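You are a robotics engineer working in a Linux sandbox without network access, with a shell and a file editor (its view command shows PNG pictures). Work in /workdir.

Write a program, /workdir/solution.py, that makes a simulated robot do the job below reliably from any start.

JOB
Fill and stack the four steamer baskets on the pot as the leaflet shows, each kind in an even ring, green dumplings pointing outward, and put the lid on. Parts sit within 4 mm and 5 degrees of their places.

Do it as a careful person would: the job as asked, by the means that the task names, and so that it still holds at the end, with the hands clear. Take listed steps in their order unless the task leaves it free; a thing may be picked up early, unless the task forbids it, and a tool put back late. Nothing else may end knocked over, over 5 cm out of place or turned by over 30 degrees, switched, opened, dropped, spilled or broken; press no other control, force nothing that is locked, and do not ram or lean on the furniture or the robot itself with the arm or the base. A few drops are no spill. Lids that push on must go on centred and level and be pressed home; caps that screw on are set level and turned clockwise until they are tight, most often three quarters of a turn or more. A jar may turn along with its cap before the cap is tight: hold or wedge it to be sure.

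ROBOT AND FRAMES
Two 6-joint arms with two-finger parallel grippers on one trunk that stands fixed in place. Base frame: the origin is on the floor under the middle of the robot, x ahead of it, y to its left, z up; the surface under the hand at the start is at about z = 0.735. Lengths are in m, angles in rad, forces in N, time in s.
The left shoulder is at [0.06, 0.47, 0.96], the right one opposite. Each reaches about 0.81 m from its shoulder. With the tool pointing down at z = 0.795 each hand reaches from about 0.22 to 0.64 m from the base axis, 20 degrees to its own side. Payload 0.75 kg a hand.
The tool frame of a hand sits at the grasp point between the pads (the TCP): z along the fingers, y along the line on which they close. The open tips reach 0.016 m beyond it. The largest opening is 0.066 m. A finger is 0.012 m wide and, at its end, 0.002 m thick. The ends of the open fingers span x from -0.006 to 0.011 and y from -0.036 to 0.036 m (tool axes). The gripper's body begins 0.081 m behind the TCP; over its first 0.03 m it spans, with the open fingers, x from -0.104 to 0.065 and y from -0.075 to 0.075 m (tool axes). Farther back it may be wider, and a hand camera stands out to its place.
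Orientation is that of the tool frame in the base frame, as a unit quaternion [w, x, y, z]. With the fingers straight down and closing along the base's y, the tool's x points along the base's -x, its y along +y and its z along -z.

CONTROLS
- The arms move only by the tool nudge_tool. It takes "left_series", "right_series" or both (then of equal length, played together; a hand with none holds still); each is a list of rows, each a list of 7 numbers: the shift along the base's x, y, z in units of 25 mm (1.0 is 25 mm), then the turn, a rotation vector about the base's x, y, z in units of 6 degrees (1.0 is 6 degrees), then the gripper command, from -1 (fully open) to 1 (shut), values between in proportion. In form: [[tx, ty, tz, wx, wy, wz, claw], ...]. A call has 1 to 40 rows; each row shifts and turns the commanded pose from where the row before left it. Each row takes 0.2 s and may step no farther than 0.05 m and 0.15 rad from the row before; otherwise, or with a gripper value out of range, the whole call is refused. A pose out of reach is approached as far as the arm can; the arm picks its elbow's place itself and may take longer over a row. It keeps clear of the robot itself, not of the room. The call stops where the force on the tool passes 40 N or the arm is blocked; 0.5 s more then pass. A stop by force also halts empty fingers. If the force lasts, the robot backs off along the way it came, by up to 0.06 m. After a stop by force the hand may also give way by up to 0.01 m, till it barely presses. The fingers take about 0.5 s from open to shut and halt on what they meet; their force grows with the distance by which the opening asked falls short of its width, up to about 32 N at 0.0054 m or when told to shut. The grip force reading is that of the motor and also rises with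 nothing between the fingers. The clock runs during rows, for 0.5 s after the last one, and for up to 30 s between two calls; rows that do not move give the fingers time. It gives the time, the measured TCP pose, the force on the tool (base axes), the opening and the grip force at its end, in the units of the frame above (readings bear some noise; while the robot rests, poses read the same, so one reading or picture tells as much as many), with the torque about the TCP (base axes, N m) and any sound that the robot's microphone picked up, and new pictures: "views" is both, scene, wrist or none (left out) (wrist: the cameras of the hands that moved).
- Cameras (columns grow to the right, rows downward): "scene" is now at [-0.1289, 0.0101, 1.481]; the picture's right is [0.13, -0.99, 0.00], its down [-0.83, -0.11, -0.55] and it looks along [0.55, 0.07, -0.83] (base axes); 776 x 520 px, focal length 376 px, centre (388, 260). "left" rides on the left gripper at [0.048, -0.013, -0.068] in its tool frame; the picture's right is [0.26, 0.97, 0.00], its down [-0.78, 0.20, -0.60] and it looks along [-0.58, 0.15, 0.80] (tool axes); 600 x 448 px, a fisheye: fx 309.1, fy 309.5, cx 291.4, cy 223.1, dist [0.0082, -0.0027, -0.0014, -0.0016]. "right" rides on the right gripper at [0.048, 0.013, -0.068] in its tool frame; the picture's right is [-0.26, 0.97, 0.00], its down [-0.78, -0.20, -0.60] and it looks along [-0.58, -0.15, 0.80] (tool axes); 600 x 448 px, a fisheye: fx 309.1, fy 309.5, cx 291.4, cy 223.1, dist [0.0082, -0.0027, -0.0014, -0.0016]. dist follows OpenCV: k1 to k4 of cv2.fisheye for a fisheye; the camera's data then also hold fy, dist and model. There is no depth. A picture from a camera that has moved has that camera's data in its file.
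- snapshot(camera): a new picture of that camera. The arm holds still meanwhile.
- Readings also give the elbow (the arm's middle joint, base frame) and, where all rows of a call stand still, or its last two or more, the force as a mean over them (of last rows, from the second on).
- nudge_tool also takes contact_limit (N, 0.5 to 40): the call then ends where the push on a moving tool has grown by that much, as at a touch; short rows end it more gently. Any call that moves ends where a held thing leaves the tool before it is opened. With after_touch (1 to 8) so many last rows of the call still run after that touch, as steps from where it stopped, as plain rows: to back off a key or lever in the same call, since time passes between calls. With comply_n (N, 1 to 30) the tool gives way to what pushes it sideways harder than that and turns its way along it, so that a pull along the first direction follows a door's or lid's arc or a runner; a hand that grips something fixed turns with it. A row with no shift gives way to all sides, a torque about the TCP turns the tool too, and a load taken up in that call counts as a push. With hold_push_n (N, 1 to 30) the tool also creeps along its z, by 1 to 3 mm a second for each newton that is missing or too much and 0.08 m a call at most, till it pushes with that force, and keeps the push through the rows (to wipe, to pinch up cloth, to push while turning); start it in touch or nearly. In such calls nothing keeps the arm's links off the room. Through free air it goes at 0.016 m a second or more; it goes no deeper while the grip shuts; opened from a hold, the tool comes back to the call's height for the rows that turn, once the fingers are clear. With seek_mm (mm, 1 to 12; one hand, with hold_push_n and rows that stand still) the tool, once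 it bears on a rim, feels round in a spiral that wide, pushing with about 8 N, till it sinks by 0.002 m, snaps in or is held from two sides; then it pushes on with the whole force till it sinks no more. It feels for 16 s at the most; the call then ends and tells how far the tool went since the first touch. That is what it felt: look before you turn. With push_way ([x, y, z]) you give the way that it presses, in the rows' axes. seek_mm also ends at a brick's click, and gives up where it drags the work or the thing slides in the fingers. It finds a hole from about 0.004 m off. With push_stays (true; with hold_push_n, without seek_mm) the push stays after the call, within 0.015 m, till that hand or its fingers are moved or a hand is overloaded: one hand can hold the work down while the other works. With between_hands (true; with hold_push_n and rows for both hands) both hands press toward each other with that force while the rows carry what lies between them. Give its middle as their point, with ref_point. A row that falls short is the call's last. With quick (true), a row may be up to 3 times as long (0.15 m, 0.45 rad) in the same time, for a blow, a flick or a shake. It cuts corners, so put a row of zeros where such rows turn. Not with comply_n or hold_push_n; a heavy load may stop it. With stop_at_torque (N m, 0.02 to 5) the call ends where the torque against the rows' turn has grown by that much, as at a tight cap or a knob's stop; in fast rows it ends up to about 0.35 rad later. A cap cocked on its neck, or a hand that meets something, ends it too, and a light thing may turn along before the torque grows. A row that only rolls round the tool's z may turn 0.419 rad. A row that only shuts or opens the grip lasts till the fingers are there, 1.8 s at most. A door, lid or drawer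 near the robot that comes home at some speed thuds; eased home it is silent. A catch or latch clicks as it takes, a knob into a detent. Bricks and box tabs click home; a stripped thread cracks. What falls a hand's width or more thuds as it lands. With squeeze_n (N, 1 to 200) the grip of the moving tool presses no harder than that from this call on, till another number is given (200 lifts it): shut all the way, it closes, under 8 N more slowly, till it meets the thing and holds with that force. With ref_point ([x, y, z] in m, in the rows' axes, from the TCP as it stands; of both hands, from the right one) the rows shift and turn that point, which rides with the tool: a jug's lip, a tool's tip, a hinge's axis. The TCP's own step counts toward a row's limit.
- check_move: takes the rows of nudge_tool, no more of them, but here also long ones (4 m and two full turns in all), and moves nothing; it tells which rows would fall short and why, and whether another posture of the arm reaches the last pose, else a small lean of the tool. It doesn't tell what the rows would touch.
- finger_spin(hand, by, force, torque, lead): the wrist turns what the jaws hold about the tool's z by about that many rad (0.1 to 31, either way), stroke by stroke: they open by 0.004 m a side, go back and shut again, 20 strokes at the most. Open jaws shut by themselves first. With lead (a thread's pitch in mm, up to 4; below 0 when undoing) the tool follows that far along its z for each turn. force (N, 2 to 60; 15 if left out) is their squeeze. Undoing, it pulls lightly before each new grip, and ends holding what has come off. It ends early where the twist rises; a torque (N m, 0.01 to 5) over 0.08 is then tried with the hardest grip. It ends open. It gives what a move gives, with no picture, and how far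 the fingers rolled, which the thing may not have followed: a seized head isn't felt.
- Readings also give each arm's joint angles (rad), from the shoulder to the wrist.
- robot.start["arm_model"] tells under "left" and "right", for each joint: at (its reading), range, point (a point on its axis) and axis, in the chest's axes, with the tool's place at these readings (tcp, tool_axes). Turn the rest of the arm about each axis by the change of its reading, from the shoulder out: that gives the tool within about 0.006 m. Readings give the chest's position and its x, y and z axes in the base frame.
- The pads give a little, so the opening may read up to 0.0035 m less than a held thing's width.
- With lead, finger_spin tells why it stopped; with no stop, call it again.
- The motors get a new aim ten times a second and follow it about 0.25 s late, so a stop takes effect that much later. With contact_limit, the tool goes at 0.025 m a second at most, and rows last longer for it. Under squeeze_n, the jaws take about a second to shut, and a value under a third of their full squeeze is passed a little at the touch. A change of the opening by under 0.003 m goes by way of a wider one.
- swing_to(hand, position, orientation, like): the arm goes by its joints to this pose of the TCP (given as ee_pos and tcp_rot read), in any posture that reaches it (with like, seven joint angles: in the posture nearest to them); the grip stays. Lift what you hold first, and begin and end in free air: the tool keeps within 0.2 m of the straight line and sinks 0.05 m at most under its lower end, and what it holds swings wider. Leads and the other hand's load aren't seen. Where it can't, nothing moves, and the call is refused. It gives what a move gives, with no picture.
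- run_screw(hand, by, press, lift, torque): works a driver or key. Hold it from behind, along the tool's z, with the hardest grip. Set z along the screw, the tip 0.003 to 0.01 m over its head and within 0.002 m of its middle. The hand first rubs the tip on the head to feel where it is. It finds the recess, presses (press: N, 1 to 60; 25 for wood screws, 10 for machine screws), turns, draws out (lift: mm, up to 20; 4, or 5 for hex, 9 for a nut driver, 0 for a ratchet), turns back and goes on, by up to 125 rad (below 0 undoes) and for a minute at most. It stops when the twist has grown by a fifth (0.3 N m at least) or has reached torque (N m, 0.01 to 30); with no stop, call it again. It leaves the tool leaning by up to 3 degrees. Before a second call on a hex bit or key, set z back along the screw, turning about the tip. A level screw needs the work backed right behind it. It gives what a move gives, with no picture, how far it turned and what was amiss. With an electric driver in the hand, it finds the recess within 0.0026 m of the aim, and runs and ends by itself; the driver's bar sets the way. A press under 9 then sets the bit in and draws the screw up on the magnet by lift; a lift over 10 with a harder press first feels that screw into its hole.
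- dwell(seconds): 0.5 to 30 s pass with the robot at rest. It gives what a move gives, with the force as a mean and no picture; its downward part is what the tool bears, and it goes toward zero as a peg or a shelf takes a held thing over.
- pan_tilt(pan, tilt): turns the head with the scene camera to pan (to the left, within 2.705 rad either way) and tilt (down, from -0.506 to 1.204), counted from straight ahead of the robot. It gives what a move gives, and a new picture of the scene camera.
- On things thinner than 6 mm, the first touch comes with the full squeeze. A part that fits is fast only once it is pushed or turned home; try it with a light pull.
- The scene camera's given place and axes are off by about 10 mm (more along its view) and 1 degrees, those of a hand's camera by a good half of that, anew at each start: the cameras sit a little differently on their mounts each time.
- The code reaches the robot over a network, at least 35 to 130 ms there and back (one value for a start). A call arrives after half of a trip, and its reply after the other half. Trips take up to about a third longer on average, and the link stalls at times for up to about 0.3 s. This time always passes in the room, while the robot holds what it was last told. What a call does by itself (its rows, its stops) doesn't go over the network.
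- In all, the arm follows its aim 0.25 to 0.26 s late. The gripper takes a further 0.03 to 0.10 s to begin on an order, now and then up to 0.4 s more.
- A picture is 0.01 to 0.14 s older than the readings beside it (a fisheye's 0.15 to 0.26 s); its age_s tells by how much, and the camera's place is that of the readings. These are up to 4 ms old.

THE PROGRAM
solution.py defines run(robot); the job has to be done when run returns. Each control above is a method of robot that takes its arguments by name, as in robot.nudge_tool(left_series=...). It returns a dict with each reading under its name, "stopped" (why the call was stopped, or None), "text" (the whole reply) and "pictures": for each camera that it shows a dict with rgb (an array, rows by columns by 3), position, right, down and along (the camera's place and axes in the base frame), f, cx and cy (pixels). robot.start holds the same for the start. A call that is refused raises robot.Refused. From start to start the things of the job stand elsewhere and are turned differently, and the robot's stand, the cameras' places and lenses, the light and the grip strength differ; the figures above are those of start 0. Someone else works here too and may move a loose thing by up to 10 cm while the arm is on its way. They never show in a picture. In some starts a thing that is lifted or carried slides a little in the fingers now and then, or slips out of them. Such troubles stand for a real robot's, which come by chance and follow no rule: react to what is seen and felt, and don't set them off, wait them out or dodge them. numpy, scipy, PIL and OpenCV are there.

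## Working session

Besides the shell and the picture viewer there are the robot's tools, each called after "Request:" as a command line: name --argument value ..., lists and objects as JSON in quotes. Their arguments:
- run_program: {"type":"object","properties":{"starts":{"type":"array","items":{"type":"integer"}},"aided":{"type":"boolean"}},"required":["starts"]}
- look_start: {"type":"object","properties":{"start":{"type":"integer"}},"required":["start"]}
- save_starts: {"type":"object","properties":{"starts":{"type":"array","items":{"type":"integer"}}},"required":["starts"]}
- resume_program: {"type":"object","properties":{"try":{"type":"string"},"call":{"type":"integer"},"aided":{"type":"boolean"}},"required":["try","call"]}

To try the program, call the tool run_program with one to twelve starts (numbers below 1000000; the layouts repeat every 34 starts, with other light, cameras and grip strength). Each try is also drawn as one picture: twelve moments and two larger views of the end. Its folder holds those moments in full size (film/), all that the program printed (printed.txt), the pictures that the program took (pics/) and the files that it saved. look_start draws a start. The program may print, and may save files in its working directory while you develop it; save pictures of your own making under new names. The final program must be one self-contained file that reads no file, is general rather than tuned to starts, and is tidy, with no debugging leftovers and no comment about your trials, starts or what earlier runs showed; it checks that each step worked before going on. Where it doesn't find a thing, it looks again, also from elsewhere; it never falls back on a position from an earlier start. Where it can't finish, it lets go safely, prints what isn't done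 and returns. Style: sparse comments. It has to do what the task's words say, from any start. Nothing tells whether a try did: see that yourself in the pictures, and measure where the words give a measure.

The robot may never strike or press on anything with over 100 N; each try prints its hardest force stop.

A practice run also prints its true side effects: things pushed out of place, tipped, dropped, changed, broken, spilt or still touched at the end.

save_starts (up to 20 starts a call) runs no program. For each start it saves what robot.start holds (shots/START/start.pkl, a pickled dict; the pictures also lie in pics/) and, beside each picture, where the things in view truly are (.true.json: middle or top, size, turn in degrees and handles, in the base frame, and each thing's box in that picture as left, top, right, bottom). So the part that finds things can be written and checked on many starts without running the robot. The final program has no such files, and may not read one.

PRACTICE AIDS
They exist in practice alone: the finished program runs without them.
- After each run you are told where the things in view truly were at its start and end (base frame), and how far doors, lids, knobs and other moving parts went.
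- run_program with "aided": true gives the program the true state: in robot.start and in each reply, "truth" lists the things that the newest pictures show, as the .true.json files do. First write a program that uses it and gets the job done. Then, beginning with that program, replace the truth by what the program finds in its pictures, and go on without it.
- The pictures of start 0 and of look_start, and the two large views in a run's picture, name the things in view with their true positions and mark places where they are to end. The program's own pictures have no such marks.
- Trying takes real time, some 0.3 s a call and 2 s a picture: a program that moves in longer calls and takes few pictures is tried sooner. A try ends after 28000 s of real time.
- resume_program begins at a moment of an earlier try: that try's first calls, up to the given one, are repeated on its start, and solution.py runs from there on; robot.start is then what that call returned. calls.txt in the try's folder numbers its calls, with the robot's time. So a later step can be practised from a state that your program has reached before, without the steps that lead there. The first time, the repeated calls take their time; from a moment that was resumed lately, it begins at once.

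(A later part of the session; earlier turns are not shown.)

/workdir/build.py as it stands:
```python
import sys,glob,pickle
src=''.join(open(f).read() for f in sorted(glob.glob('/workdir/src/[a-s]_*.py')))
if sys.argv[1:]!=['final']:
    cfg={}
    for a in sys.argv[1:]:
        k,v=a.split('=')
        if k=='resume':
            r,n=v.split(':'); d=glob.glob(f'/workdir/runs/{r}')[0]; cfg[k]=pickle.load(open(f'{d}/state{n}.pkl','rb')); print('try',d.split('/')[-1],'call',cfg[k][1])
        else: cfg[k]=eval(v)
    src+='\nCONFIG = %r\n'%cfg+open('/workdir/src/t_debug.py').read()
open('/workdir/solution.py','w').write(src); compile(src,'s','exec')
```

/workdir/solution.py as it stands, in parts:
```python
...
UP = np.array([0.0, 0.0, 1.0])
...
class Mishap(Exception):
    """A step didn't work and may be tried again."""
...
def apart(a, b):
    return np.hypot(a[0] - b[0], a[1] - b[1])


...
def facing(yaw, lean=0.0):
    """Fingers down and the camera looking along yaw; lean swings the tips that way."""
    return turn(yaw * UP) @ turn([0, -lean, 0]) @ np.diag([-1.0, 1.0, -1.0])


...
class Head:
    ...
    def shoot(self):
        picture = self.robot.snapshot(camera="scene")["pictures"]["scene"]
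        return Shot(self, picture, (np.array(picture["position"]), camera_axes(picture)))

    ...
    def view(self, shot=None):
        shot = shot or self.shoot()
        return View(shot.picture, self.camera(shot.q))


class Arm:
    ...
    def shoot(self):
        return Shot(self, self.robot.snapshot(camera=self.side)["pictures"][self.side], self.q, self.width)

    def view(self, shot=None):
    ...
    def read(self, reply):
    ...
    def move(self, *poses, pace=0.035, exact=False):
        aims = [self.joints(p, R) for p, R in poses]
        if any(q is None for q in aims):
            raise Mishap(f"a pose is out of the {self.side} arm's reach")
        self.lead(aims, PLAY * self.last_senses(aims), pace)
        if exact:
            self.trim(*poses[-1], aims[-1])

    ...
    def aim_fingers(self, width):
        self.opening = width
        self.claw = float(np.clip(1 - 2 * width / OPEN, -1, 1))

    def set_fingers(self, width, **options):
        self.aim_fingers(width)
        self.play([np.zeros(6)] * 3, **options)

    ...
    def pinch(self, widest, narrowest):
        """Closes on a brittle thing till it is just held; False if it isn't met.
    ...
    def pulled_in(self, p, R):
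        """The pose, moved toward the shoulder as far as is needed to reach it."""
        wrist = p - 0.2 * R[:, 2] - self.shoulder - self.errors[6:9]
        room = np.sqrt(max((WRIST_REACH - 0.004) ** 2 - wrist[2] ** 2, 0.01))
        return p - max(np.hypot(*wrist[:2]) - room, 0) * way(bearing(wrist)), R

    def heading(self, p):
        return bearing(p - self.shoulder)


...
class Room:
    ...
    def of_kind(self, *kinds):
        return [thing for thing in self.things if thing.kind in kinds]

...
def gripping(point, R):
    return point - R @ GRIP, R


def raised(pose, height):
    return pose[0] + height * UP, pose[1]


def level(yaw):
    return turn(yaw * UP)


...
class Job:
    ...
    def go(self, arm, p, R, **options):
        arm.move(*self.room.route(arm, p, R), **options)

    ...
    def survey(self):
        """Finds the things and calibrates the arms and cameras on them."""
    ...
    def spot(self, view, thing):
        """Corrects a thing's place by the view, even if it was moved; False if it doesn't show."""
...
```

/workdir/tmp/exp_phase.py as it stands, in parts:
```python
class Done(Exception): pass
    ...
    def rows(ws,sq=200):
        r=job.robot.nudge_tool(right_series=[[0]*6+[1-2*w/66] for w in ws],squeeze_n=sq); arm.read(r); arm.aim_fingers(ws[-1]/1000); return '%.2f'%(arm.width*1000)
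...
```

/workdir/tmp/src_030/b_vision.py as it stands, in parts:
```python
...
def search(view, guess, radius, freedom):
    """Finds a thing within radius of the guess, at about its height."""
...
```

```bash
cd /workdir; ls -t tmp/exp*.py | head -12; cat tmp/exp_w2.py; for f in $(ls -t tmp/exp*.py | sed -n 2,4p); do echo "## $f"; cat $f | cut -c1-220; done
```

```text
tmp/exp_w2.py
tmp/exp_t.py
tmp/exp_h.py
tmp/exp_touch.py
tmp/exp_feel.py
tmp/exp_ease.py
tmp/exp_phase.py
tmp/exp_wedge.py
tmp/exp_cone.py
tmp/exp_move.py

def set_gap(arm,width):
    for k in range(40):
        arm.set_fingers(width+0.004+0.002*(k%2),squeeze_n=200)
        off=wrap(arm.width-width,FINGER_STEP); tol=0.00013+0.00001*k
        if abs(off)<tol:
            arm.set_fingers(width+off+0.00015)
            if abs(arm.width-width)<tol+0.0001: return k
    return k
def experiment(job):
    arm=job.right; N=[0]; job.survey(); rng=np.random.default_rng(int(job.pot.p[0]*1e7)); out=open('res.txt','w')
    def gone():
        n=sum(t['centre'][2]<-1 for t in _T['truth'] if 'cone' in t['name']); b=n>N[0]; N[0]=max(n,N[0]); return b
    def F(): return (arm.mean_squeeze()+arm.mean_squeeze())/2
    def wedge(piece,R,W):
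        pose=gripping(piece.p+0.0097*UP,R); high=raised(pose,0.026)
        arm.move(high,pace=0.02); k=set_gap(arm,W); w0=arm.width; f0=arm.mean_squeeze()
        arm.move(raised(pose,0.016),pace=0.01,exact=True)
        arm.move(pose,pace=0.005); z1=(arm.p-piece.p)[2]; f1=arm.mean_squeeze()
        if z1>0.0215: arm.trim(*pose,arm.joints(*pose))
        f=F(); e=R.T@(arm.p-pose[0])*1000
        return f,'[k%d %.1f/%.1f z%.0f/%.1f>z%.0f x%.0f y%.0f %.1f/%.1f F%.0f]'%(k,w0*1000,f0,z1*1000,f1,(arm.p-piece.p)[2]*1000,e[0],e[1],arm.width*1000,f,arm.force[2]),pose
    for n,piece in enumerate(sorted(job.room.of_kind('cone'),key=lambda t:t.p[0])[:3]):
        res=[]
        try:
            head=arm.heading(piece.p)
            for k in range(5 if n==0 else 1):
                R=facing(head+rng.uniform(-0.25,0.25)); arm.aim_fingers(0.056); job.go(arm,*raised(gripping(piece.p+0.0097*UP,R),0.056)); job.spot(arm.view(),piece)
                for W in ((0.0379,0.0374,0.0369,0.0364) if n==0 else np.arange(0.0376,0.0345,-0.0004)):
                    f,s,pose=wedge(piece,R,W); res.append(s)
                    if gone(): res.append('BROKE'); raise Mishap('')
                    if n==0 and f>0.9: break
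                    arm.set_fingers(0.046)
                if n==0:
                    arm.move(raised(pose,0.012),pace=0.006); arm.move(raised(pose,0.05),pace=0.025); res.append('up%.1f'%F())
                    if gone(): res.append('LIFTBROKE'); raise Mishap('')
                    arm.move(raised(pose,-0.001),pace=0.02); arm.set_fingers(0.056); res.append('\n  ')
                    if gone(): res.append('DOWNBROKE'); raise Mishap('')
                arm.move(raised(pose,0.05))
        except Mishap as e:
            res.append(str(e)); arm.set_fingers(0.056); arm.move(arm.pulled_in(arm.p+0.06*UP,arm.R))
        out.write('%d %s\n'%(n,' '.join(res))); out.flush()
## tmp/exp_t.py

def touch(arm):
    free=0.0387; aim=free; miss=0; log=[]
    for k in range(200):
        arm.set_fingers(aim+0.004+0.002*(k%2),squeeze_n=200)
        nearest=free-0.00008-(free-0.00008-arm.width)%FINGER_STEP
        if nearest<free-0.00034-0.00002*max(miss-6,0): miss+=1; continue
        miss=0; aim=nearest; arm.set_fingers(aim+0.00015); f=arm.mean_squeeze(); log.append('%.1f/%.1f/%.1f'%(aim*1000,arm.width*1000,f))
        if f>0.3:
            f=(f+arm.mean_squeeze())/2
            if f>0.45: return aim,log,k
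        if aim<0.0358: return None,log,k
        free=aim
def experiment(job):
    arm=job.right; N=[0]; job.survey(); rng=np.random.default_rng(int(job.pot.p[0]*1e7)); out=open('res.txt','w')
    def cones():
        arm.shoot(); return [t for t in _T['truth'] if 'cone' in t['name']]
    def gone(C):
        n=sum(t['centre'][2]<-1 for t in C); b=n>N[0]; N[0]=max(n,N[0]); return b
    for piece,m in zip(sorted(job.room.of_kind('cone'),key=lambda t:t.p[0])[:4],'ABCA'):
        if N[0]>=3 or _T['t']>600: break
        try:
            head=arm.heading(piece.p); res=[]
            for k in range(3):
                yaw=head-0.6+0.19*k; R=facing(yaw); P=lambda:(piece.p+0.0198*UP-R[:,0]*0.002,R)
                arm.aim_fingers(0.056); job.go(arm,*raised(P(),0.05)); job.spot(arm.view(),piece); pose=P()
                arm.move(pose,pace=0.02,exact=True); z=(arm.p-piece.p)[2]*1000
                aim,log,n=touch(arm); res.append('[z%.1f>%.1f n%d %s]'%(z,(arm.p-piece.p)[2]*1000,n,' '.join(log[-2:])))
                if gone(cones()): res.append('TOUCHBROKE'); break
                if aim is None: res.append('none'); arm.set_fingers(0.056); continue
                t=_T['t']; o=arm.opening
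                if m=='A': arm.set_fingers(o-0.00305)
                if m=='C': arm.set_fingers(o-0.0014)
                if m=='B':
                    ws=list(o-np.arange(1,9)*0.0002); ws+=ws[-1:]*2
                    arm.read(job.robot.nudge_tool(right_series=[[0]*6+[float(1-2*w/OPEN)] for w in ws])); arm.aim_fingers(ws[-1])
                res.append('%.1f/%.1f(%.1fs)'%(arm.width*1000,arm.squeeze,_T['t']-t))
                if gone(cones()): res.append('BROKE'); break
                try: arm.move(raised(pose,0.03),pace=0.01)
                except Mishap: pass
                if gone(cones()): res.append('LIFTBROKE'); break
                res.append('%.1f/%.1f'%(arm.width*1000,arm.squeeze)); arm.move(raised(pose,0.001),pace=0.008); arm.set_fingers(0.056)
                if gone(cones()): res.append('DOWNBROKE'); break
            arm.set_fingers(0.056); arm.move(arm.pulled_in(arm.p+0.06*UP,arm.R))
        except Mishap as e:
            res.append(str(e)); arm.set_fingers(0.056); arm.move(arm.pulled_in(arm.p+0.06*UP,arm.R))
        out.write('%s %s\n'%(m,' '.join(res))); out.flush()
## tmp/exp_h.py

def experiment(job):
    arm=job.right; N=[0]; job.survey(); rng=np.random.default_rng(int(job.pot.p[0]*1e7)); out=open('res.txt','w')
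    def cones():
        arm.shoot(); return [t for t in _T['truth'] if 'cone' in t['name']]
    def gone(C):
        n=sum(t['centre'][2]<-1 for t in C); b=n>N[0]; N[0]=max(n,N[0]); return b
    hs=list(rng.permutation([[23,27,31,36],[25,29,33,39]][rng.integers(2)]))
    for piece,h in zip(sorted(job.room.of_kind('cone'),key=lambda t:t.p[0])[:4],hs):
        try:
            head=arm.heading(piece.p); res=[]
            for k in range(10):
                yaw=head-0.6+0.13*k; R=facing(yaw)
                pose=(piece.p+h/1000*UP-R[:,0]*0.002,R)
                if k%3==0:
                    arm.aim_fingers(0.056); job.go(arm,*raised(pose,0.05)); job.spot(arm.view(),piece); pose=(piece.p+h/1000*UP-R[:,0]*0.002,R)
                arm.move(pose,pace=0.02,exact=True); z=(arm.p-piece.p)[2]*1000
                arm.set_fingers(0.044); arm.set_fingers(0,squeeze_n=4); w,f=arm.width*1000,arm.squeeze
                C=cones()
                if gone(C): res.append('%.0f:BROKE'%z); break
                c=min(C,key=lambda t:apart(t['centre'],piece.p)); rel=(np.degrees(yaw)-c['yaw'])%30
                try: arm.move(raised(pose,0.015),pace=0.01)
                except Mishap: pass
                C=cones(); w2=arm.width*1000
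                if gone(C): res.append('%.0f:%.1f/%.0f/y%.0f/LIFTBROKE'%(z,w,f,rel)); break
                c=min(C,key=lambda t:apart(t['centre'],piece.p)); up=c['centre'][2]>0.770
                res.append('%.0f:%.1f/%.0f/y%.0f%s'%(z,w,f,rel,'' if up else '/SLIP'))
                if up: arm.move(raised(pose,0.001),pace=0.008)
                arm.set_fingers(0.056)
                if gone(cones()): res.append('DOWNBROKE'); break
                if c['tilt']>20: res.append('TIPPED'); break
            arm.set_fingers(0.056); arm.move(arm.pulled_in(arm.p+0.06*UP,arm.R))
        except Mishap as e:
            res.append(str(e)); arm.set_fingers(0.056); arm.move(arm.pulled_in(arm.p+0.06*UP,arm.R))
        out.write('h%d %s\n'%(h,' '.join(res))); out.flush()
## tmp/exp_touch.py
def experiment(job):
    job.survey(); out=[]
    for arm in (job.right,job.left):
        rng=np.random.default_rng(1); n=0; res=[]
        for k in range(400):
            p=np.array([rng.uniform(.27,.56),rng.uniform(-.4,-.05) if arm is job.right else rng.uniform(-.05,.5),MAT+0.016]); R=facing(rng.uniform(-2,2))
            f=job.room.field
            if p[0]<f.front+0.02 or p[0]>f.back-0.05 or p[1]<f.right+0.05: continue
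            q=arm.joints(p,R)
            if q is None or job.room.gap(arm,q,hand_points(0.03)[hand_points(0.03)[:,2]<0.0]+0,())<0.012 or min(apart(p,t.p)-(0.1 if t.kind in CIRCLES else 0.045) for t in job.room.things)<0: continue
            arm.set_fingers(0.025); job.go(arm,p+0.06*UP,R); arm.move((p+0.009*UP,R),pace=0.02,exact=True); arm.move((p-0.004*UP,R),pace=0.003)
            res.append('(%.2f %.2f) %.1f F%.0f'%(p[0],p[1],(arm.p-p)[2]*1000,arm.force[2])); arm.move((p+0.06*UP,R)); n+=1
            if n==3: break
        job.park(arm); print(arm.side,' | '.join(res),'tool',_f(arm.errors[9:12]*1000))
```

```bash
cd /workdir; for f in tmp/exp_ease.py tmp/exp_phase.py tmp/exp_cone.py; do echo "## $f"; cat $f | cut -c1-200 | tail -22; done; for r in 026 027 028 029 031 032 033; do for d in runs/${r}_*; do [ -f $d/res.txt ] && { echo "# $d"; cut -c1-260 $d/res.txt | head -4; } ; done; done 2>/dev/null | head -70
```

```text
## tmp/exp_ease.py
                    arm.move(raised(g,0.012),pace=0.01,exact=True); top=0
                    for k in range(24):
                        arm.play([np.array([0,0,-0.04,0,0,0])]); e=R.T@(arm.p-g[0])*1000; top=max(top,F())
                        if F()>0.4 or arm.width>a+0.0001: out.append('%.1f:%.1f/%.1f'%(2.5-e[2],arm.width*1000,F()))
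                        if F()>2.0 or e[2]>-0.5: break
                    arm.play([np.zeros(6)]); f=F(); out.append('| n%d xy %.1f %.1f z%.1f end %.1f/%.1f'%(k,e[0],e[1],2.5-e[2],arm.width*1000,f))
                    log.write(' '.join(out)+'\n')
                    if f>0.7: break
                    width=a-0.0004
                t1=_T['t']; p=arm.p; held=piece.seen_from(arm.p,arm.R); held.p[1]=0
                arm.move((p+0.03*UP,R),pace=0.01); arm.move((p+0.04*UP,level(0.6)@R),(p+0.03*UP,R)); f2=F()
                b=gone(); tr=[t for t in _T['truth'] if 'cone' in t['name'] and apart(t['centre'],piece.p)<0.02]
                up=bool(tr) and tr[0]['centre'][2]>0.775
                res='BROKE' if b else 'ok' if up else 'drop'; log.write('   => %s f %.1f tilt %s %.0fs\n'%(res,f2,tr and tr[0]['tilt'],t1-t0)); log.flush(); stats.append(res)
                if b: break
                arm.move((p,R),pace=0.008); piece.p=at_height(held.moved(arm.p,arm.R).p,piece.p[2]); arm.set_fingers(0.05)
                if rep%3==2: arm.move(above); job.spot(arm.view(),piece)
            arm.set_fingers(0.055); raise Done
        job.descend=descend
        try: job.pick(arm,piece)
        except Done: arm.move((arm.p+0.06*UP,arm.R))
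    print({k:stats.count(k) for k in set(stats)})
## tmp/exp_phase.py
        return '%.1f:%.1f/%.1f'%(tip,arm.width*1000,r['right_grip_force'])
    def where(piece):
        arm.shoot(); return str([(t['centre'],t['tilt']) for t in _T['truth'] if 'cone' in t['name'] and apart(t['centre'],piece.p)<0.02])
    for piece,(w0,cap) in zip(sorted(job.room.of_kind('cone'),key=lambda t:-t.p[1]),PLANS):
        def descend(arm,above,pose):
            arm.move(*job.room.route(arm,*above),raised(pose,0.014),pace=0.02,exact=True)
            out=[]
            for k in range(16):
                arm.set_fingers(w0/1000); out.append(S(piece))
                if _T['reply']['right_grip_force']>0.9: break
                arm.set_fingers(0.043); arm.move(raised(pose,0.013-0.001*k),pace=0.004)
            p=arm.p
            arm.move((arm.p+0.04*UP,arm.R),pace=0.01); out.append('UP '+S(piece)+where(piece))
            arm.move((arm.p,level(0.8)@arm.R),(arm.p+(0,0.05,0),arm.R),(arm.p,arm.R)); out.append(S(piece)+where(piece))
            arm.move((p+0.001*UP,arm.R),pace=0.005); out.append('DOWN '+S(piece))
            if cap:
                arm.set_fingers(0,squeeze_n=cap); out.append('cap '+S(piece))
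            if gone(): out.append('BROKE')
            print(w0,' '.join(out)); arm.set_fingers(0.055); arm.set_fingers(0.055,squeeze_n=200); raise Done
        job.descend=descend
        try: job.pick(arm,piece)
        except Done: arm.move((arm.p+0.06*UP,arm.R))
## tmp/exp_cone.py
class Done(Exception): pass
def experiment(job):
    arm=job.right; N=[0]
    if not job.pot: job.survey()
    def gone():
        arm.shoot(); n=sum((t.get('centre') or [0,0,0])[2]<-1 for t in _T['truth']); b=n>N[0]; N[0]=max(n,N[0]); return b
    def W(w,sq):
        t=_T['t']; arm.set_fingers(w/1000,squeeze_n=sq); return '%.1f/%.1f'%(arm.width*1000,_T['reply']['right_grip_force']),_T['t']-t
    for piece,plan in zip(sorted(job.room.of_kind('cone'),key=lambda t:-t.p[1]),PLANS):
        def take(*a):
            out=[]; p,R=arm.p,arm.R
            for k in range(REPEAT):
                r=[W(*x) for x in plan]; out.append('>'.join(x[0] for x in r))
                if k==1: out.append('(%s s)'%' '.join('%.1f'%x[1] for x in r))
                if gone(): out.append('BROKE'); break
                W(45,plan[-1][1]); arm.move((p+R[:,1]*0.001*(-1)**k,level(0.06*(k+1))@R))
            print(plan,' '.join(out)); arm.set_fingers(0.055); raise Done
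        job.take=take
        try: job.pick(arm,piece)
        except Done: arm.move((arm.p+0.06*UP,arm.R))
# runs/031_start0
h33 the right arm was stopped in row 3 (right hand): the held thing left the tool; the commanded pose is now the measured one
h39 the right arm was stopped in row 3 (right hand): the held thing left the tool; the commanded pose is now the measured one
h25 24:BROKE
h29 29:36.7/5/y1 29:36.4/4/y10 30:35.5/4/y16 28:36.6/6/y24 29:36.6/4/y1 28:36.4/4/y9 29:35.4/6/y16 28:35.4/6/y24 31:34.9/5/y1 30:34.9/4/y8
# runs/031_start13
h27 the right arm was stopped in row 3 (right hand): the held thing left the tool; the commanded pose is now the measured one
h36 36:BROKE
h31 32:34.9/4/y13/SLIP 29:35.8/6/y22 32:35.2/4/y29/SLIP DOWNBROKE
h23 25:37.4/3/y27 23:37.8/3/y5 23:37.1/4/y11 23:37.4/4/y18 24:37.8/5/y27 24:38.1/4/y4 23:37.4/4/y12 24:36.8/4/y19 22:37.8/4/y27 22:37.8/3/y3
# runs/031_start2
h27 26:BROKE
h31 31:36.3/4/y24 30:BROKE
h36 37:BROKE
h23 21:37.8/5/y26 23:38.1/3/y4 23:37.4/4/y12 23:37.4/4/y19 23:37.8/4/y27 23:38.1/4/y4 24:37.4/4/y12 24:37.4/3/y20 24:37.6/2/y27 21:38.1/4/y5
# runs/031_start24
h36 38:29.0/3/y1/SLIP 35:31.4/5/y8/SLIP DOWNBROKE
h31 32:BROKE
h27 27:BROKE
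h23 26:36.6/5/y13 24:37.6/3/y20 22:38.0/5/y26 21:38.0/4/y3 23:37.6/5/y11 22:37.3/5/y18 23:38.0/6/y25 23:38.0/4/y2 22:37.0/4/y11 23:37.3/4/y18
# runs/031_start34
h33 34:32.8/5/y24/SLIP 34:33.0/5/y3/SLIP 31:BROKE
h25 26:BROKE
h39 41:BROKE
h29 29:37.0/4/y1 29:36.0/5/y9 30:35.5/4/y15 29:36.2/4/y24 30:36.2/4/y1 29:36.2/4/y9 29:35.5/4/y15 31:34.5/3/y24 28:35.7/4/y30 30:34.8/4/y8
# runs/031_start36
h33 the right arm was stopped in row 3 (right hand): the held thing left the tool; the commanded pose is now the measured one
h25 the right arm was stopped in row 3 (right hand): the held thing left the tool; the commanded pose is now the measured one
h39 39:BROKE
h29 31:36.0/5/y26 28:36.6/4/y4 30:36.0/4/y11 27:36.3/6/y19 28:36.6/4/y26 29:36.3/5/y3 30:36.0/4/y11 30:35.6/3/y18 30:35.3/3/y27 27:36.0/4/y3
# runs/032_start0
A [z20.5>18.3 n96 35.8/35.8/0.1 35.6/35.5/0.1] none [z19.5>19.4 n0 38.6/38.9/0.8] 35.7/0.0(1.9s) BROKE
B [z18.9>18.9 n11 38.5/38.7/0.3 38.2/38.5/0.8] 37.6/0.1(2.6s) BROKE
C [z20.1>21.0 n35 37.5/37.6/0.2 37.3/37.6/0.6] 36.2/0.0(1.9s) BROKE
# runs/032_start13
A [z19.8>18.8 n9 38.5/38.7/0.1 38.2/38.4/0.9] 35.2/0.0(1.7s) BROKE
B [z20.6>19.2 n31 37.8/37.8/0.3 37.5/37.8/0.9] 36.5/0.0(7.6s) BROKE
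C [z21.1>21.8 n23 37.8/38.1/0.2 37.5/37.8/0.8] 36.8/0.1(1.7s) BROKE
# runs/032_start2
A [z20.0>21.2 n18 38.4/38.5/0.3 38.0/38.3/1.0] 35.0/0.1(2.0s) BROKE
B [z21.8>25.2 n88 36.7/37.0/0.3 36.3/36.7/1.7] 34.8/0.0(2.9s) BROKE
C [z19.4>19.0 n24 38.4/38.5/0.1 37.9/38.1/0.6] 36.5/0.1(1.3s) BROKE
```

```bash
cd /workdir; cat tmp/cn3.py; python3 tmp/cn3.py 034 | cut -c1-170
```

```text
import sys,re,glob
for d in sorted(glob.glob('/workdir/runs/'+sys.argv[1]+'_*')):
    L=open(d+'/trace.txt').read().split('\n'); out=[]
    for i,l in enumerate(L):
        m=re.search(r'take (\w) cone\((\S+) (\S+) (\S+)',l)
        if not m: continue
        mv=[x for x in L[i-3:i] if ' mv ' in x][-1]; g=re.search(r'to (\S+) (\S+) (\S+) err\[(\S+) (\S+) (\S+)\]',mv); z0=float(g[3])+float(g[6])-float(m[4])
        j=i+1; sq=[]
        while '-> width' not in L[j] and 'EXC' not in L[j]:
            s=re.search(r'sq ask (\S+) w (\S+) f (\S+) z (\S+)',L[j]); j+=1
            if s: sq.append([float(x) for x in s.groups()])
        ev=''
        if 'EXC' in L[j]: ev='MISS'
        else:
            for x in L[j+1:j+60]:
                s=re.search(r'sq ask (\S+) w (\S+) f (\S+)',x)
                if s: ev+=' >%s'%s[3]
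                if 'EXC' in x: ev+=' !'+x.split('Mishap')[1][2:40]; break
                if 'let_go' in x: break
        asks=sorted({s[0] for s in sq},reverse=True); step=asks[-2]-asks[-1] if len(asks)>1 else 38.85-asks[0]
        tag=ev if ('!' in ev or 'MISS' in ev) else ''
        if tag or len(sys.argv)>2: out.append('%s %s z%.1f>%.1f ask%.1f(-%.1f) w%.1f f%.1f %ds%s'%(l.split()[1],m[1],z0,sq[-1][3]-float(m[4]),sq[-1][0],step,sq[-1][1],sq[-1][2],float(L[j].split()[0])-float(l.split()[0]),ev))
        else: out.append('%s%.1f/%.1f%s'%(m[1],sq[-1][1],sq[-1][2],ev.replace(' ','')))
    print(d.split('_')[-1],' | '.join(out))
start1 r37.8/0.8>0.3 | l38.8/1.1>0.8 | r38.5/0.7>0.5 | l38.5/0.7>0.6 | r38.8/0.9>1.1 | l37.4/1.6>1.5 | c480 r z20.6>22.5 ask37.0(-0.1) w37.4 f1.0 82s >0.1 !the cone has l
start11 r37.6/0.8>0.9 | l38.9/0.6>0.5 | r38.3/0.3>0.3 | l38.6/1.1>1.0 | r37.0/0.7>0.5 | l38.9/0.9>0.9 | r38.6/0.6>0.3 | l38.3/0.7>0.2
start16 
start20 r38.6/0.9>0.9 | l38.6/0.6>0.2 | r38.6/0.7>0.3 | l38.4/0.7>1.0 | r37.7/1.1>0.7 | l37.4/1.2>1.6 | r38.6/0.6>0.2 | r37.9/1.0>1.0 | l37.7/0.6>0.6
start24 r37.6/0.5>0.7 | l38.9/0.5>0.9 | r38.0/1.1>1.1 | l38.6/0.4>0.6 | r37.6/0.5>0.7 | l37.6/0.7>0.6 | r38.3/1.0>0.7 | l38.3/1.2>1.0
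start27 r38.5/1.0>1.0 | l37.8/0.6>1.1 | r38.2/1.1>0.8 | l38.2/0.8>1.2 | r37.4/0.4>0.1 | r37.4/0.8>0.9 | l37.4/1.1>0.6 | r38.2/0.6>0.1 | r38.5/1.0>0.7 | l38.5/1.0>1.0
start29 r37.4/1.8>1.3 | l37.4/1.0>1.1 | r38.5/0.7>0.3 | l38.1/1.9>2.0 | r37.8/0.5>0.1 | r37.4/0.9>1.0 | l37.4/0.5>0.1 | r38.1/1.6>0.8 | l38.5/0.7>0.4
start3 r37.9/0.3>0.4 | l38.6/1.1>0.9 | r38.4/1.2>1.0 | l37.9/0.9>0.5 | r38.6/1.1>0.4 | l37.7/0.4>0.2 | r38.6/0.7>0.2 | c594 l z19.7>21.9 ask38.4(-0.2) w38.4 f0.9 17s >0.1
start32 r38.8/0.7>0.2 | l37.4/1.1>1.8 | c405 r z19.8>21.3 ask38.5(-0.3) w38.6 f0.5 20s >0.1 !the cone has left the right hand') | c441 r z21.4>22.6 ask38.0(-0.2) w38.0 f0
start4 r38.9/0.5>0.5 | l37.6/0.6>0.8 | r38.7/1.1>1.0 | l37.5/1.4>1.4 | r37.9/0.9>0.7 | l38.7/0.9>0.6 | r37.6/0.8>0.4 | l37.6/0.9>0.5
start6 r37.6/0.5>0.1 | c344 r z20.6>22.0 ask37.8(-0.3) w37.6 f0.8 38s >0.1 !the cone has left the right hand') | r38.9/0.6>0.7 | c412 l z18.6>18.7 ask38.4(-0.4) w38.6 f0.
start9 l38.4/0.7>0.6 | r37.5/0.6>0.7 | l38.7/0.9>0.8 | r38.7/0.8>0.8 | c407 l z19.2>19.8 ask36.8(-0.3) w36.6 f0.1 54sMISS | r37.8/0.5>0.8 | l37.2/0.8>0.6
```

```bash
cd /workdir; cut -c1-230 tmp/exp_wedge.py; for d in runs/0[12]*; do if grep -q "def experiment" $d/solution.py 2>/dev/null && grep -q "squeeze_n=cap\|PLANS" $d/solution.py; then echo "# $d $(grep -h '^PLANS' $d/solution.py | cut -c1-120)"; cut -c1-330 $d/printed.txt | head -5; fi; done | head -70
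```

```text
class Done(Exception): pass
def experiment(job):
    arm=job.right; N=[0]
    if not job.pot: job.survey()
    def gone():
        arm.shoot(); n=sum((t.get('centre') or [0,0,0])[2]<-1 for t in _T['truth']); b=n>N[0]; N[0]=max(n,N[0]); return b
    def S(piece):
        tip=(arm.p+arm.R[:,2]*0.016-piece.p)[2]*1000; r=_T['reply']
        return '%.1f:%.1f/%.1f/%.0f'%(tip,arm.width*1000,r['right_grip_force'],arm.force[2])
    arm.set_fingers(OPEN,squeeze_n=200)
    for piece,w0 in zip(sorted(job.room.of_kind('cone'),key=lambda t:-t.p[1]),PLANS):
        def descend(arm,above,pose):
            arm.move(*job.room.route(arm,*above),raised(pose,0.016),pace=0.02,exact=True)
            arm.set_fingers(OPEN); arm.set_fingers(w0/1000); out=[S(piece)]
            arm.move(raised(pose,0.013),pace=0.004); out.append(S(piece)); top=0
            for k in range(30):
                arm.play([np.array([0,0,-0.04,0,0,0]),np.zeros(6)]); out.append(S(piece))
                f=_T['reply']['right_grip_force']; top=max(top,f)
                if top>1.5 and f<0.3*top or (arm.p-pose[0])[2]<-0.0015: break
            if gone(): out.append('BROKE')
            else:
                arm.move((arm.p+0.02*UP,arm.R),pace=0.005); out.append('UP '+S(piece))
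                job.robot.dwell(seconds=10); arm.play([np.zeros(6)]); out.append(S(piece))
                arm.shoot(); out.append(str([t['centre'] for t in _T['truth'] if 'cone' in t['name'] and apart(t['centre'],piece.p)<0.02]))
                arm.move((arm.p-0.019*UP,arm.R),pace=0.005)
            print(w0,' '.join(out)); arm.set_fingers(0.055); raise Done
        job.descend=descend
        try: job.pick(arm,piece)
        except Done: arm.move((arm.p+0.06*UP,arm.R))
# runs/022_start0 
[(38.2, 2), (0, 2)] 39.0/0.1>23.7/1.9 BROKE
[(38.6, 2), (0, 2)] 38.7/1.2>38.7/1.1 39.1/0.4>31.9/1.2 (1.1 5.9 s) BROKE
[(38.3, 200), (0, 1)] 38.5/0.0>24.8/3.4 BROKE
# runs/024_start0 PLANS=[37,36,35,34]
37 20.3:37.0/0.0/-1 17.2:37.0/0.0/2 16.1:37.0/0.1/2 15.1:37.0/0.1/2 14.1:37.0/0.1/2 13.3:37.0/0.1/3 12.9:37.0/0.1/1 11.8:37.0/0.7/2 11.1:37.0/0.3/1 10.0:37.0/0.1/2 9.3:37.0/0.1/2 9.3:37.0/0.2/2 8.5:37.2/1.6/4 8.1:37.4/1.2/3 7.8:37.4/1.1/3 4.7:36.7/0.1/2 BROKE
36 21.4:35.8/0.0/-0 16.6:35.8/0.6/4 16.3:36.0/1.0/5 15.9:36.3/1.2/7 15.8:36.3/1.7/7 14.0:36.7/3.1/6 13.6:36.7/2.6/6 13.1:36.7/2.7/6 12.5:36.7/3.6/6 11.1:37.0/4.0/8 10.3:37.0/3.9/7 9.3:37.2/4.6/8 8.9:37.4/5.5/8 8.4:37.4/5.3/9 3.6:38.5/0.1/1 BROKE
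35 21.3:34.9/0.1/0 17.5:35.2/0.8/5 17.1:35.2/1.2/4 13.0:35.5/0.1/2 12.3:35.5/0.0/3 11.8:35.5/0.1/2 11.4:35.5/0.1/2 11.3:35.5/0.8/5 11.2:35.5/1.2/8 11.0:35.7/1.1/10 10.9:35.8/1.3/12 10.9:35.8/1.3/12 10.4:35.8/1.5/16 10.3:36.0/1.6/18 10.3:36.0/1.8/20 9.2:35.8/1.4/20 9.2:35.8/1.9/21 9.1:36.0/2.0/23 9.2:36.2/2.1/25 9.3:36.2/2.3/26 9
34 19.1:33.6/0.0/-2 18.3:33.8/0.4/2 18.0:33.9/0.5/3 17.3:34.0/1.4/5 17.0:34.2/1.7/6 16.4:34.5/3.4/8 15.9:34.9/3.9/8 14.7:34.9/4.3/7 14.5:34.9/4.7/8 14.0:35.1/5.2/10 13.1:35.4/5.7/10 12.6:35.5/6.1/12 11.9:35.5/9.4/12 11.8:35.5/9.2/14 11.4:35.7/9.1/17 11.1:35.8/10.4/17 10.0:36.2/10.7/18 9.2:36.2/15.4/19 9.2:36.2/14.6/20 9.2:36.2/1
# runs/025_start0 PLANS=[(37,0),(37,2),(37,2),(37,3)]
rev1 ['46.00', '46.00', '46.00', '46.00', '46.00', '46.00']
rev2 ['46.00', '46.00', '46.00', '46.00', '46.00', '46.00']
rev3 ['46.00', '45.70', '45.70', '45.70', '46.20', '46.20']
rev4 ['46.00', '46.00', '46.20', '46.20', '46.40', '46.40']
small ['46.40', '47.30', '46.20', '47.30', '46.00', '47.10']
```

```bash
cd /workdir; cat > tmp/exp_cw.py <<'E'

def experiment(job):
    arm=job.right; N=[0]; job.survey(); rng=np.random.default_rng(int(job.pot.p[0]*1e7)); out=open('res.txt','w')
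    def gone():
        n=sum(t['centre'][2]<-1 for t in _T['truth'] if 'cone' in t['name']); b=n>N[0]; N[0]=max(n,N[0]); return b
    def S(piece): return '%.0f:%.1f/%.1f/%.0f'%((arm.p-piece.p)[2]*1000,arm.width*1000,arm.squeeze,arm.force[2])
    def state(piece):
        c=min((t for t in _T['truth'] if 'cone' in t['name']),key=lambda t:apart(t['centre'],arm.p)); return 'z%.0f t%d'%(1000*(arm.p[2]-c['centre'][2]),c['tilt'])
    for piece,(gap,cap) in zip(sorted(job.room.of_kind('cone'),key=lambda t:t.p[0])[:3],((0.0355,2),(0.036,1),(0,2))):
        res=[]
        try:
            head=arm.heading(piece.p)
            for k,off in enumerate((0,0,0.0015,-0.0025,0.003) if gap else (0,0)):
                R=facing(head+rng.uniform(-0.25,0.25)); arm.aim_fingers(0.056); job.go(arm,*raised(gripping(piece.p+0.0097*UP,R),0.056)); job.spot(arm.view(),piece)
                pose=gripping(piece.p+0.0097*UP+off*R[:,1],R)
                if gap:
                    arm.set_fingers(gap,squeeze_n=cap); arm.move(raised(pose,0.019),pace=0.02,exact=True); res.append('off%.1f '%(off*1000)+S(piece))
                    if k==0:
                        for h in (0.012,0.009,0.006,0.003): arm.move(raised(pose,h),pace=0.003); res.append(S(piece))
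                    arm.move(raised(pose,-0.001),pace=0.003); res.append(S(piece))
                    if gone(): res.append('BROKE'); raise Mishap('')
                else:
                    arm.move(pose,pace=0.02,exact=True); res.append(str(arm.pinch(0.0387,0.0366))+' '+S(piece))
                    if gone(): res.append('BROKE'); raise Mishap('')
                    arm.move(raised(pose,0.006),pace=0.004); res.append(state(piece))
                    arm.set_fingers(0,squeeze_n=cap); res.append('cap '+S(piece))
                    if gone(): res.append('CAPBROKE'); raise Mishap('')
                arm.move(raised(pose,0.012),pace=0.006); arm.move(raised(pose,0.05),pace=0.025); res.append('up '+S(piece))
                arm.move((pose[0]+(0.0,0.05,0.08),level(0.7)@R),raised(pose,0.05)); res.append(S(piece)+' '+state(piece))
                if gone(): res.append('LIFTBROKE'); raise Mishap('')
                arm.move(raised(pose,0.001),pace=0.02); arm.set_fingers(0.056,squeeze_n=200); res.append('\n  ')
                if gone(): res.append('DOWNBROKE'); raise Mishap('')
                arm.move(raised(pose,0.05))
        except Mishap as e:
            res.append(str(e)); arm.set_fingers(0.056,squeeze_n=200); arm.move(arm.pulled_in(arm.p+0.06*UP,arm.R))
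        out.write('%s %s %s\n'%(gap,cap,' '.join(res))); out.flush()
E
python3 build.py exp=1; cat tmp/exp_cw.py >> solution.py; python3 -c "compile(open('solution.py').read(),'s','exec')"
```

```text
(no output)
```

Request:
run_program --starts '[1,9,6]' --aided true

```text
start 1: the program ran to its end; ended at 148 s after 81 calls; force stops 0; side effects: st corn1 broken; picture: runs/036_start1/film.png
truly, at the start (base frame, m): steamer pot middle [0.542, 0.125, 0.784], turned -90.0 degrees; bamboo steamer basket middle [0.378, 0.487, 0.774], turned -90.0 degrees; frozen white bun middle [0.34, -0.035, 0.763], turned 0.0 degrees; frozen white bun middle [0.319, -0.127, 0.763], turned 4.0 degrees; frozen white bun middle [0.301, -0.195, 0.763], turned 24.0 degrees; bamboo steamer basket middle [0.378, 0.307, 0.774], turned -53.0 degrees; frozen yellow corn cone middle [0.597, -0.248, 0.764], turned -88.0 degrees; frozen yellow corn cone middle [0.42, -0.115, 0.764], turned -3.0 degrees; frozen yellow corn cone middle [0.42, -0.195, 0.764], turned -9.0 degrees; frozen yellow corn cone middle [0.42, -0.275, 0.764], turned -3.0 degrees; bamboo steamer basket middle [0.586, 0.583, 0.773], turned 30.0 degrees; frozen green dumpling middle [0.531, -0.054, 0.761], turned 158.0 degrees; frozen green dumpling middle [0.484, -0.132, 0.761], turned 149.0 degrees; frozen green dumpling middle [0.502, -0.276, 0.761], turned -170.0 degrees; frozen green dumpling middle [0.339, -0.29, 0.761], turned 115.0 degrees; bamboo steamer basket middle [0.556, 0.307, 0.774], turned 21.0 degrees
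truly, at the end (base frame, m): steamer pot middle [0.542, 0.125, 0.784], turned -90.0 degrees; bamboo steamer basket middle [0.378, 0.487, 0.774], turned -90.0 degrees; frozen white bun middle [0.34, -0.035, 0.763], turned 0.0 degrees; frozen white bun middle [0.319, -0.127, 0.763], turned 4.0 degrees; frozen white bun middle [0.301, -0.195, 0.763], turned 24.0 degrees; bamboo steamer basket middle [0.378, 0.307, 0.774], turned -53.0 degrees; frozen yellow corn cone middle [0.597, -0.248, 0.764], turned -88.0 degrees; frozen yellow corn cone middle [-8.55, -0.55, -59.983], turned -4.0 degrees; frozen yellow corn cone middle [0.425, -0.208, 0.764], turned -11.0 degrees; frozen yellow corn cone middle [0.421, -0.276, 0.764], turned -2.0 degrees; bamboo steamer basket middle [0.586, 0.583, 0.773], turned 30.0 degrees; frozen green dumpling middle [0.531, -0.054, 0.761], turned 158.0 degrees; frozen green dumpling middle [0.484, -0.132, 0.761], turned 149.0 degrees; frozen green dumpling middle [0.502, -0.276, 0.761], turned -170.0 degrees; frozen green dumpling middle [0.339, -0.29, 0.761], turned 115.0 degrees; bamboo steamer basket middle [0.556, 0.307, 0.774], turned 21.0 degrees

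start 9: the program ran to its end; ended at 154 s after 78 calls; force stops 0; side effects: st corn0 broken; st corn3 broken; picture: runs/036_start9/film.png
truly, at the start (base frame, m): steamer pot middle [0.542, 0.125, 0.784], turned -90.0 degrees; bamboo steamer basket middle [0.358, 0.588, 0.773], turned -37.0 degrees; frozen white bun middle [0.296, -0.032, 0.763], turned 101.0 degrees; frozen white bun middle [0.312, -0.118, 0.763], turned 110.0 degrees; frozen white bun middle [0.34, -0.195, 0.763], turned -5.0 degrees; bamboo steamer basket middle [0.378, 0.307, 0.774], turned -53.0 degrees; frozen yellow corn cone middle [0.376, -0.013, 0.764], turned -36.0 degrees; frozen yellow corn cone middle [0.42, -0.115, 0.764], turned -3.0 degrees; frozen yellow corn cone middle [0.42, -0.195, 0.764], turned -9.0 degrees; frozen yellow corn cone middle [0.42, -0.275, 0.764], turned -3.0 degrees; bamboo steamer basket middle [0.621, 0.549, 0.774], turned 116.0 degrees; frozen green dumpling middle [0.477, -0.08, 0.761], turned -102.0 degrees; frozen green dumpling middle [0.303, -0.29, 0.761], turned 98.0 degrees; frozen green dumpling middle [0.586, -0.113, 0.761], turned -62.0 degrees; frozen green dumpling middle [0.51, -0.237, 0.761], turned 77.0 degrees; bamboo steamer basket middle [0.556, 0.307, 0.774], turned 21.0 degrees
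truly, at the end (base frame, m): steamer pot middle [0.542, 0.125, 0.784], turned -90.0 degrees; bamboo steamer basket middle [0.358, 0.588, 0.773], turned -37.0 degrees; frozen white bun middle [0.296, -0.032, 0.763], turned 101.0 degrees; frozen white bun middle [0.312, -0.118, 0.763], turned 110.0 degrees; frozen white bun middle [0.34, -0.195, 0.763], turned -5.0 degrees; bamboo steamer basket middle [0.378, 0.307, 0.774], turned -53.0 degrees; frozen yellow corn cone middle [-8.55, -1.55, -59.983], turned -36.0 degrees; frozen yellow corn cone middle [0.42, -0.115, 0.764], turned -3.0 degrees; frozen yellow corn cone middle [0.422, -0.194, 0.764], turned -9.0 degrees; frozen yellow corn cone middle [-8.55, 1.45, -59.983], turned -2.0 degrees; bamboo steamer basket middle [0.621, 0.549, 0.774], turned 116.0 degrees; frozen green dumpling middle [0.477, -0.08, 0.761], turned -102.0 degrees; frozen green dumpling middle [0.303, -0.29, 0.761], turned 98.0 degrees; frozen green dumpling middle [0.586, -0.113, 0.761], turned -62.0 degrees; frozen green dumpling middle [0.51, -0.237, 0.761], turned 77.0 degrees; bamboo steamer basket middle [0.556, 0.307, 0.774], turned 21.0 degrees

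start 6: the program ran to its end; ended at 168 s after 89 calls; force stops 0; side effects: st corn1 broken; st corn2 broken; picture: runs/036_start6/film.png
truly, at the start (base frame, m): steamer pot middle [0.592, 0.075, 0.784], turned -90.0 degrees; bamboo steamer basket middle [0.428, 0.437, 0.774], turned -90.0 degrees; frozen white bun middle [0.39, -0.085, 0.763], turned 0.0 degrees; frozen white bun middle [0.351, -0.152, 0.763], turned -108.0 degrees; frozen white bun middle [0.356, -0.243, 0.763], turned 140.0 degrees; bamboo steamer basket middle [0.428, 0.257, 0.774], turned -53.0 degrees; frozen yellow corn cone middle [0.47, -0.085, 0.764], turned 8.0 degrees; frozen yellow corn cone middle [0.47, -0.165, 0.764], turned -3.0 degrees; frozen yellow corn cone middle [0.47, -0.245, 0.764], turned -9.0 degrees; frozen yellow corn cone middle [0.47, -0.325, 0.764], turned -3.0 degrees; bamboo steamer basket middle [0.606, 0.437, 0.774], turned -16.0 degrees; frozen green dumpling middle [0.605, -0.073, 0.761], turned -143.0 degrees; frozen green dumpling middle [0.534, -0.149, 0.761], turned 27.0 degrees; frozen green dumpling middle [0.55, -0.245, 0.761], turned -5.0 degrees; frozen green dumpling middle [0.565, -0.313, 0.761], turned 117.0 degrees; bamboo steamer basket middle [0.606, 0.257, 0.774], turned 21.0 degrees
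truly, at the end (base frame, m): steamer pot middle [0.592, 0.075, 0.784], turned -90.0 degrees; bamboo steamer basket middle [0.428, 0.437, 0.774], turned -90.0 degrees; frozen white bun middle [0.39, -0.085, 0.763], turned 0.0 degrees; frozen white bun middle [0.351, -0.152, 0.763], turned -108.0 degrees; frozen white bun middle [0.356, -0.243, 0.763], turned 140.0 degrees; bamboo steamer basket middle [0.428, 0.257, 0.774], turned -53.0 degrees; frozen yellow corn cone middle [0.476, -0.082, 0.764], turned 9.0 degrees; frozen yellow corn cone middle [-8.5, -0.6, -59.983], turned -3.0 degrees; frozen yellow corn cone middle [-8.5, 0.4, -59.983], turned -9.0 degrees; frozen yellow corn cone middle [0.47, -0.325, 0.764], turned -3.0 degrees; bamboo steamer basket middle [0.606, 0.437, 0.774], turned -16.0 degrees; frozen green dumpling middle [0.605, -0.073, 0.761], turned -143.0 degrees; frozen green dumpling middle [0.534, -0.149, 0.761], turned 27.0 degrees; frozen green dumpling middle [0.55, -0.245, 0.761], turned -5.0 degrees; frozen green dumpling middle [0.565, -0.313, 0.761], turned 117.0 degrees; bamboo steamer basket middle [0.606, 0.257, 0.774], turned 21.0 degrees
```

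```bash
cd /workdir; for d in runs/036_*; do echo "# $d"; cat $d/res.txt; done
```

```text
# runs/036_start1
0.0355 2 off0.0 38:35.3/0.1/0 30:35.7/1.9/3 30:35.7/1.4/4 27:36.0/2.8/6 the right arm was stopped in row 3 (right hand): the held thing left the tool; the commanded pose is now the measured one
0.036 1 off0.0 37:35.3/0.1/0 32:35.7/0.8/3 30:36.0/1.7/4 the right arm was stopped in row 3 (right hand): the held thing left the tool; the commanded pose is now the measured one
0 2 True 23:38.5/0.8/-1 BROKE 
# runs/036_start6
0.0355 2 off0.0 39:35.6/0.0/-0 32:36.3/2.1/4 31:36.6/2.4/4 25:37.6/3.4/5 21:38.3/2.4/4 19:38.3/2.9/4 up 70:38.3/2.6/-5 a pose is out of the right arm's reach
0.036 1 off0.0 40:35.3/0.1/-1 33:35.6/1.5/5 27:35.6/0.1/1 27:35.6/0.0/9 27:35.6/0.2/7 23:35.6/0.0/15 BROKE 
0 2 True 19:38.6/0.4/1 z2 t0 cap 22:27.7/3.4/0 CAPBROKE 
# runs/036_start9
0.0355 2 off0.0 37:35.0/0.1/1 33:35.0/0.0/2 32:35.3/1.4/4 26:35.0/0.8/6 26:35.0/0.1/7 26:35.0/0.1/18 BROKE 
0.036 1 off0.0 39:36.0/0.1/0 31:36.3/0.5/4 29:36.6/2.0/4 the right arm was stopped in row 7 (right hand): the held thing left the tool; the commanded pose is now the measured one
0 2 True 20:38.7/1.0/1 BROKE 
```

```bash
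cd /workdir; cat > tmp/cn4.py <<'E'
import sys,re,glob,numpy as np
free=[];rows=[]
for d in sorted(glob.glob('/workdir/runs/'+sys.argv[1]+'_*')):
    L=open(d+'/trace.txt').read().split('\n')
    for i,l in enumerate(L):
        m=re.search(r'take (\w) cone\((\S+) (\S+) (\S+)',l)
        if not m: continue
        j=i+1; sq=[]
        while '-> width' not in L[j] and 'EXC' not in L[j]:
            s=re.search(r'sq ask (\S+) w (\S+) f (\S+) z (\S+)',L[j]); j+=1
            if s: sq.append([float(x) for x in s.groups()])
        after=None; lost=False
        for x in L[j+1:j+40]:
            s=re.search(r'sq ask (\S+) w (\S+) f (\S+)',x)
            if s and after is None: after=(float(s[2]),float(s[3]))
            if 'EXC' in x: lost=True; break
            if 'let_go' in x: break
        last=sq[-1][0]
        free+=[(s[1]-s[0]+0.15,s[2]) for s in sq if s[0]>last+0.35]
        rows.append((d.split('_')[-1],l.split()[1],m[1],sq[-4:],after,lost,float(m[4])))
F=np.array(free); print(len(F),'free: dw',F[:,0].mean().round(2),F[:,0].std().round(2),'f',np.percentile(F[:,1],[10,50,75,90,97,100]))
for r in rows:
    if r[5] or (r[4] and r[4][1]<0.25) or len(sys.argv)>2: print(*r[:3],' '.join('%.2f/%.1f/%.1f/z%.0f'%(s[0]-0.15,s[1],s[2],s[3]-r[6]) for s in r[3]),r[4],'LOST'*r[5])
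E
python3 tmp/cn4.py 034; sed -n 1,12p runs/034_start6/calls.txt | cut -c1-200
```

```text
213 free: dw 0.05 0.12 f [0.  0.1 0.2 0.3 0.5 0.6]
start1 c480 r 37.00/37.4/0.6/z22 37.00/37.4/0.3/z22 36.90/37.4/0.6/z22 36.90/37.4/1.0/z22 (36.7, 0.1) LOST
start11 c547 l 38.60/38.6/0.0/z18 38.20/38.3/0.4/z18 38.20/38.3/0.7/z18 (38.3, 0.2) 
start20 c261 l 38.50/38.9/0.6/z20 38.50/38.6/0.6/z20 (38.9, 0.2) 
start20 c563 r 38.50/38.6/1.1/z20 38.50/38.6/0.6/z20 (38.6, 0.2) 
start27 c418 r 37.60/37.8/0.4/z20 37.60/37.8/0.3/z20 37.40/37.4/0.6/z20 37.40/37.4/0.4/z20 (37.4, 0.1) 
start27 c609 r 38.30/38.5/0.2/z22 38.10/38.2/0.2/z23 37.90/38.2/0.5/z22 37.90/38.2/0.6/z22 (37.8, 0.1) 
start29 c493 r 38.00/37.8/0.0/z19 37.70/37.8/0.1/z19 37.60/37.8/0.8/z19 37.60/37.8/0.5/z19 (37.4, 0.1) 
start29 c609 l 38.00/38.1/0.1/z20 37.60/37.4/0.1/z20 37.40/37.4/0.9/z20 37.40/37.4/0.5/z20 (37.4, 0.1) 
start3 c505 l 38.00/38.2/0.2/z21 37.90/37.9/0.0/z21 37.70/37.7/0.5/z21 37.70/37.7/0.4/z21 (37.7, 0.2) 
start3 c570 r 38.60/38.6/0.1/z22 38.40/38.6/0.5/z20 38.40/38.6/0.7/z20 (38.6, 0.2) 
start3 c594 l 38.60/38.6/0.1/z20 38.40/38.6/0.1/z22 38.20/38.4/1.0/z22 38.20/38.4/0.9/z22 (38.2, 0.1) LOST
start32 c290 r 38.60/38.8/0.5/z19 38.60/38.8/0.7/z19 (38.8, 0.2) 
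start32 c405 r 38.40/38.6/0.9/z21 38.40/38.6/0.5/z21 (38.4, 0.1) LOST
start32 c441 r 38.00/38.0/0.5/z23 38.00/38.0/0.3/z23 37.80/38.0/0.7/z23 37.80/38.0/0.9/z23 (37.8, 0.1) LOST
start32 c492 r 38.60/38.6/0.2/z22 38.20/38.4/0.4/z22 38.20/38.4/0.6/z22 (38.4, 0.1) LOST
start32 c586 l 38.40/38.4/0.3/z19 38.40/38.4/0.2/z19 38.20/38.4/0.4/z19 38.20/38.4/0.6/z19 (38.2, 0.1) LOST
start32 c869 r 38.40/38.8/0.7/z18 38.40/38.8/0.3/z18 (38.6, 0.1) 
start6 c262 r 38.20/38.3/0.1/z21 37.90/38.0/0.1/z21 37.60/37.6/0.5/z21 37.60/37.6/0.5/z21 (37.6, 0.1) 
start6 c344 r 38.20/38.3/0.0/z22 37.90/38.0/0.1/z22 37.60/37.6/0.8/z22 37.60/37.6/0.8/z22 (37.6, 0.1) LOST
start6 c412 l 38.60/38.6/0.1/z20 38.20/38.6/0.6/z19 38.20/38.6/0.4/z19 (38.3, 0.1) LOST
start6 c460 r 38.20/38.3/0.3/z22 38.20/38.3/0.3/z22 37.90/38.3/0.9/z22 37.90/38.3/0.9/z22 (38.3, 0.6) LOST
start9 c407 l 37.40/37.5/0.1/z20 37.10/37.2/0.1/z20 36.90/36.9/0.1/z20 36.60/36.6/0.1/z20 None LOST
1 3.6 s nudge_tool
2 6.2 s nudge_tool
3 7.4 s pan_tilt
4 7.4 s snapshot
5 13.8 s nudge_tool
6 13.8 s snapshot
7 17.0 s nudge_tool
8 17.1 s snapshot
9 20.5 s nudge_tool
10 20.5 s snapshot
11 23.9 s nudge_tool
12 24.0 s snapshot
```

```bash
cd /workdir; cat > tmp/exp_lat.py <<'E'

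def experiment(job):
    arm=job.right; rng=np.random.default_rng(3); log=[]
    def go(w,tag,pic=False):
        t=_T['t']; arm.set_fingers(w,squeeze_n=200); log.append((tag,w,arm.width,arm.squeeze,_T['t']-t,arm.shoot().picture if pic else None))
    for k in range(36):
        pic=k<12
        go(0.043+rng.uniform(0,0.001),'wide'); go(0.045+rng.uniform(0,0.001),'small',pic)
        go(0.038+rng.uniform(0,0.001),'close',pic); go(0.052+rng.uniform(0,0.001),'open'); go(0.046+rng.uniform(0,0.001),'close'); go(0.038+rng.uniform(0,0.001),'close',pic)
    pickle.dump((log,job.robot.start),open('lat.pkl','wb'))
E
python3 build.py exp=1; cat tmp/exp_lat.py >> solution.py; python3 -c "compile(open('solution.py').read(),'s','exec')"
```

```text
(no output)
```

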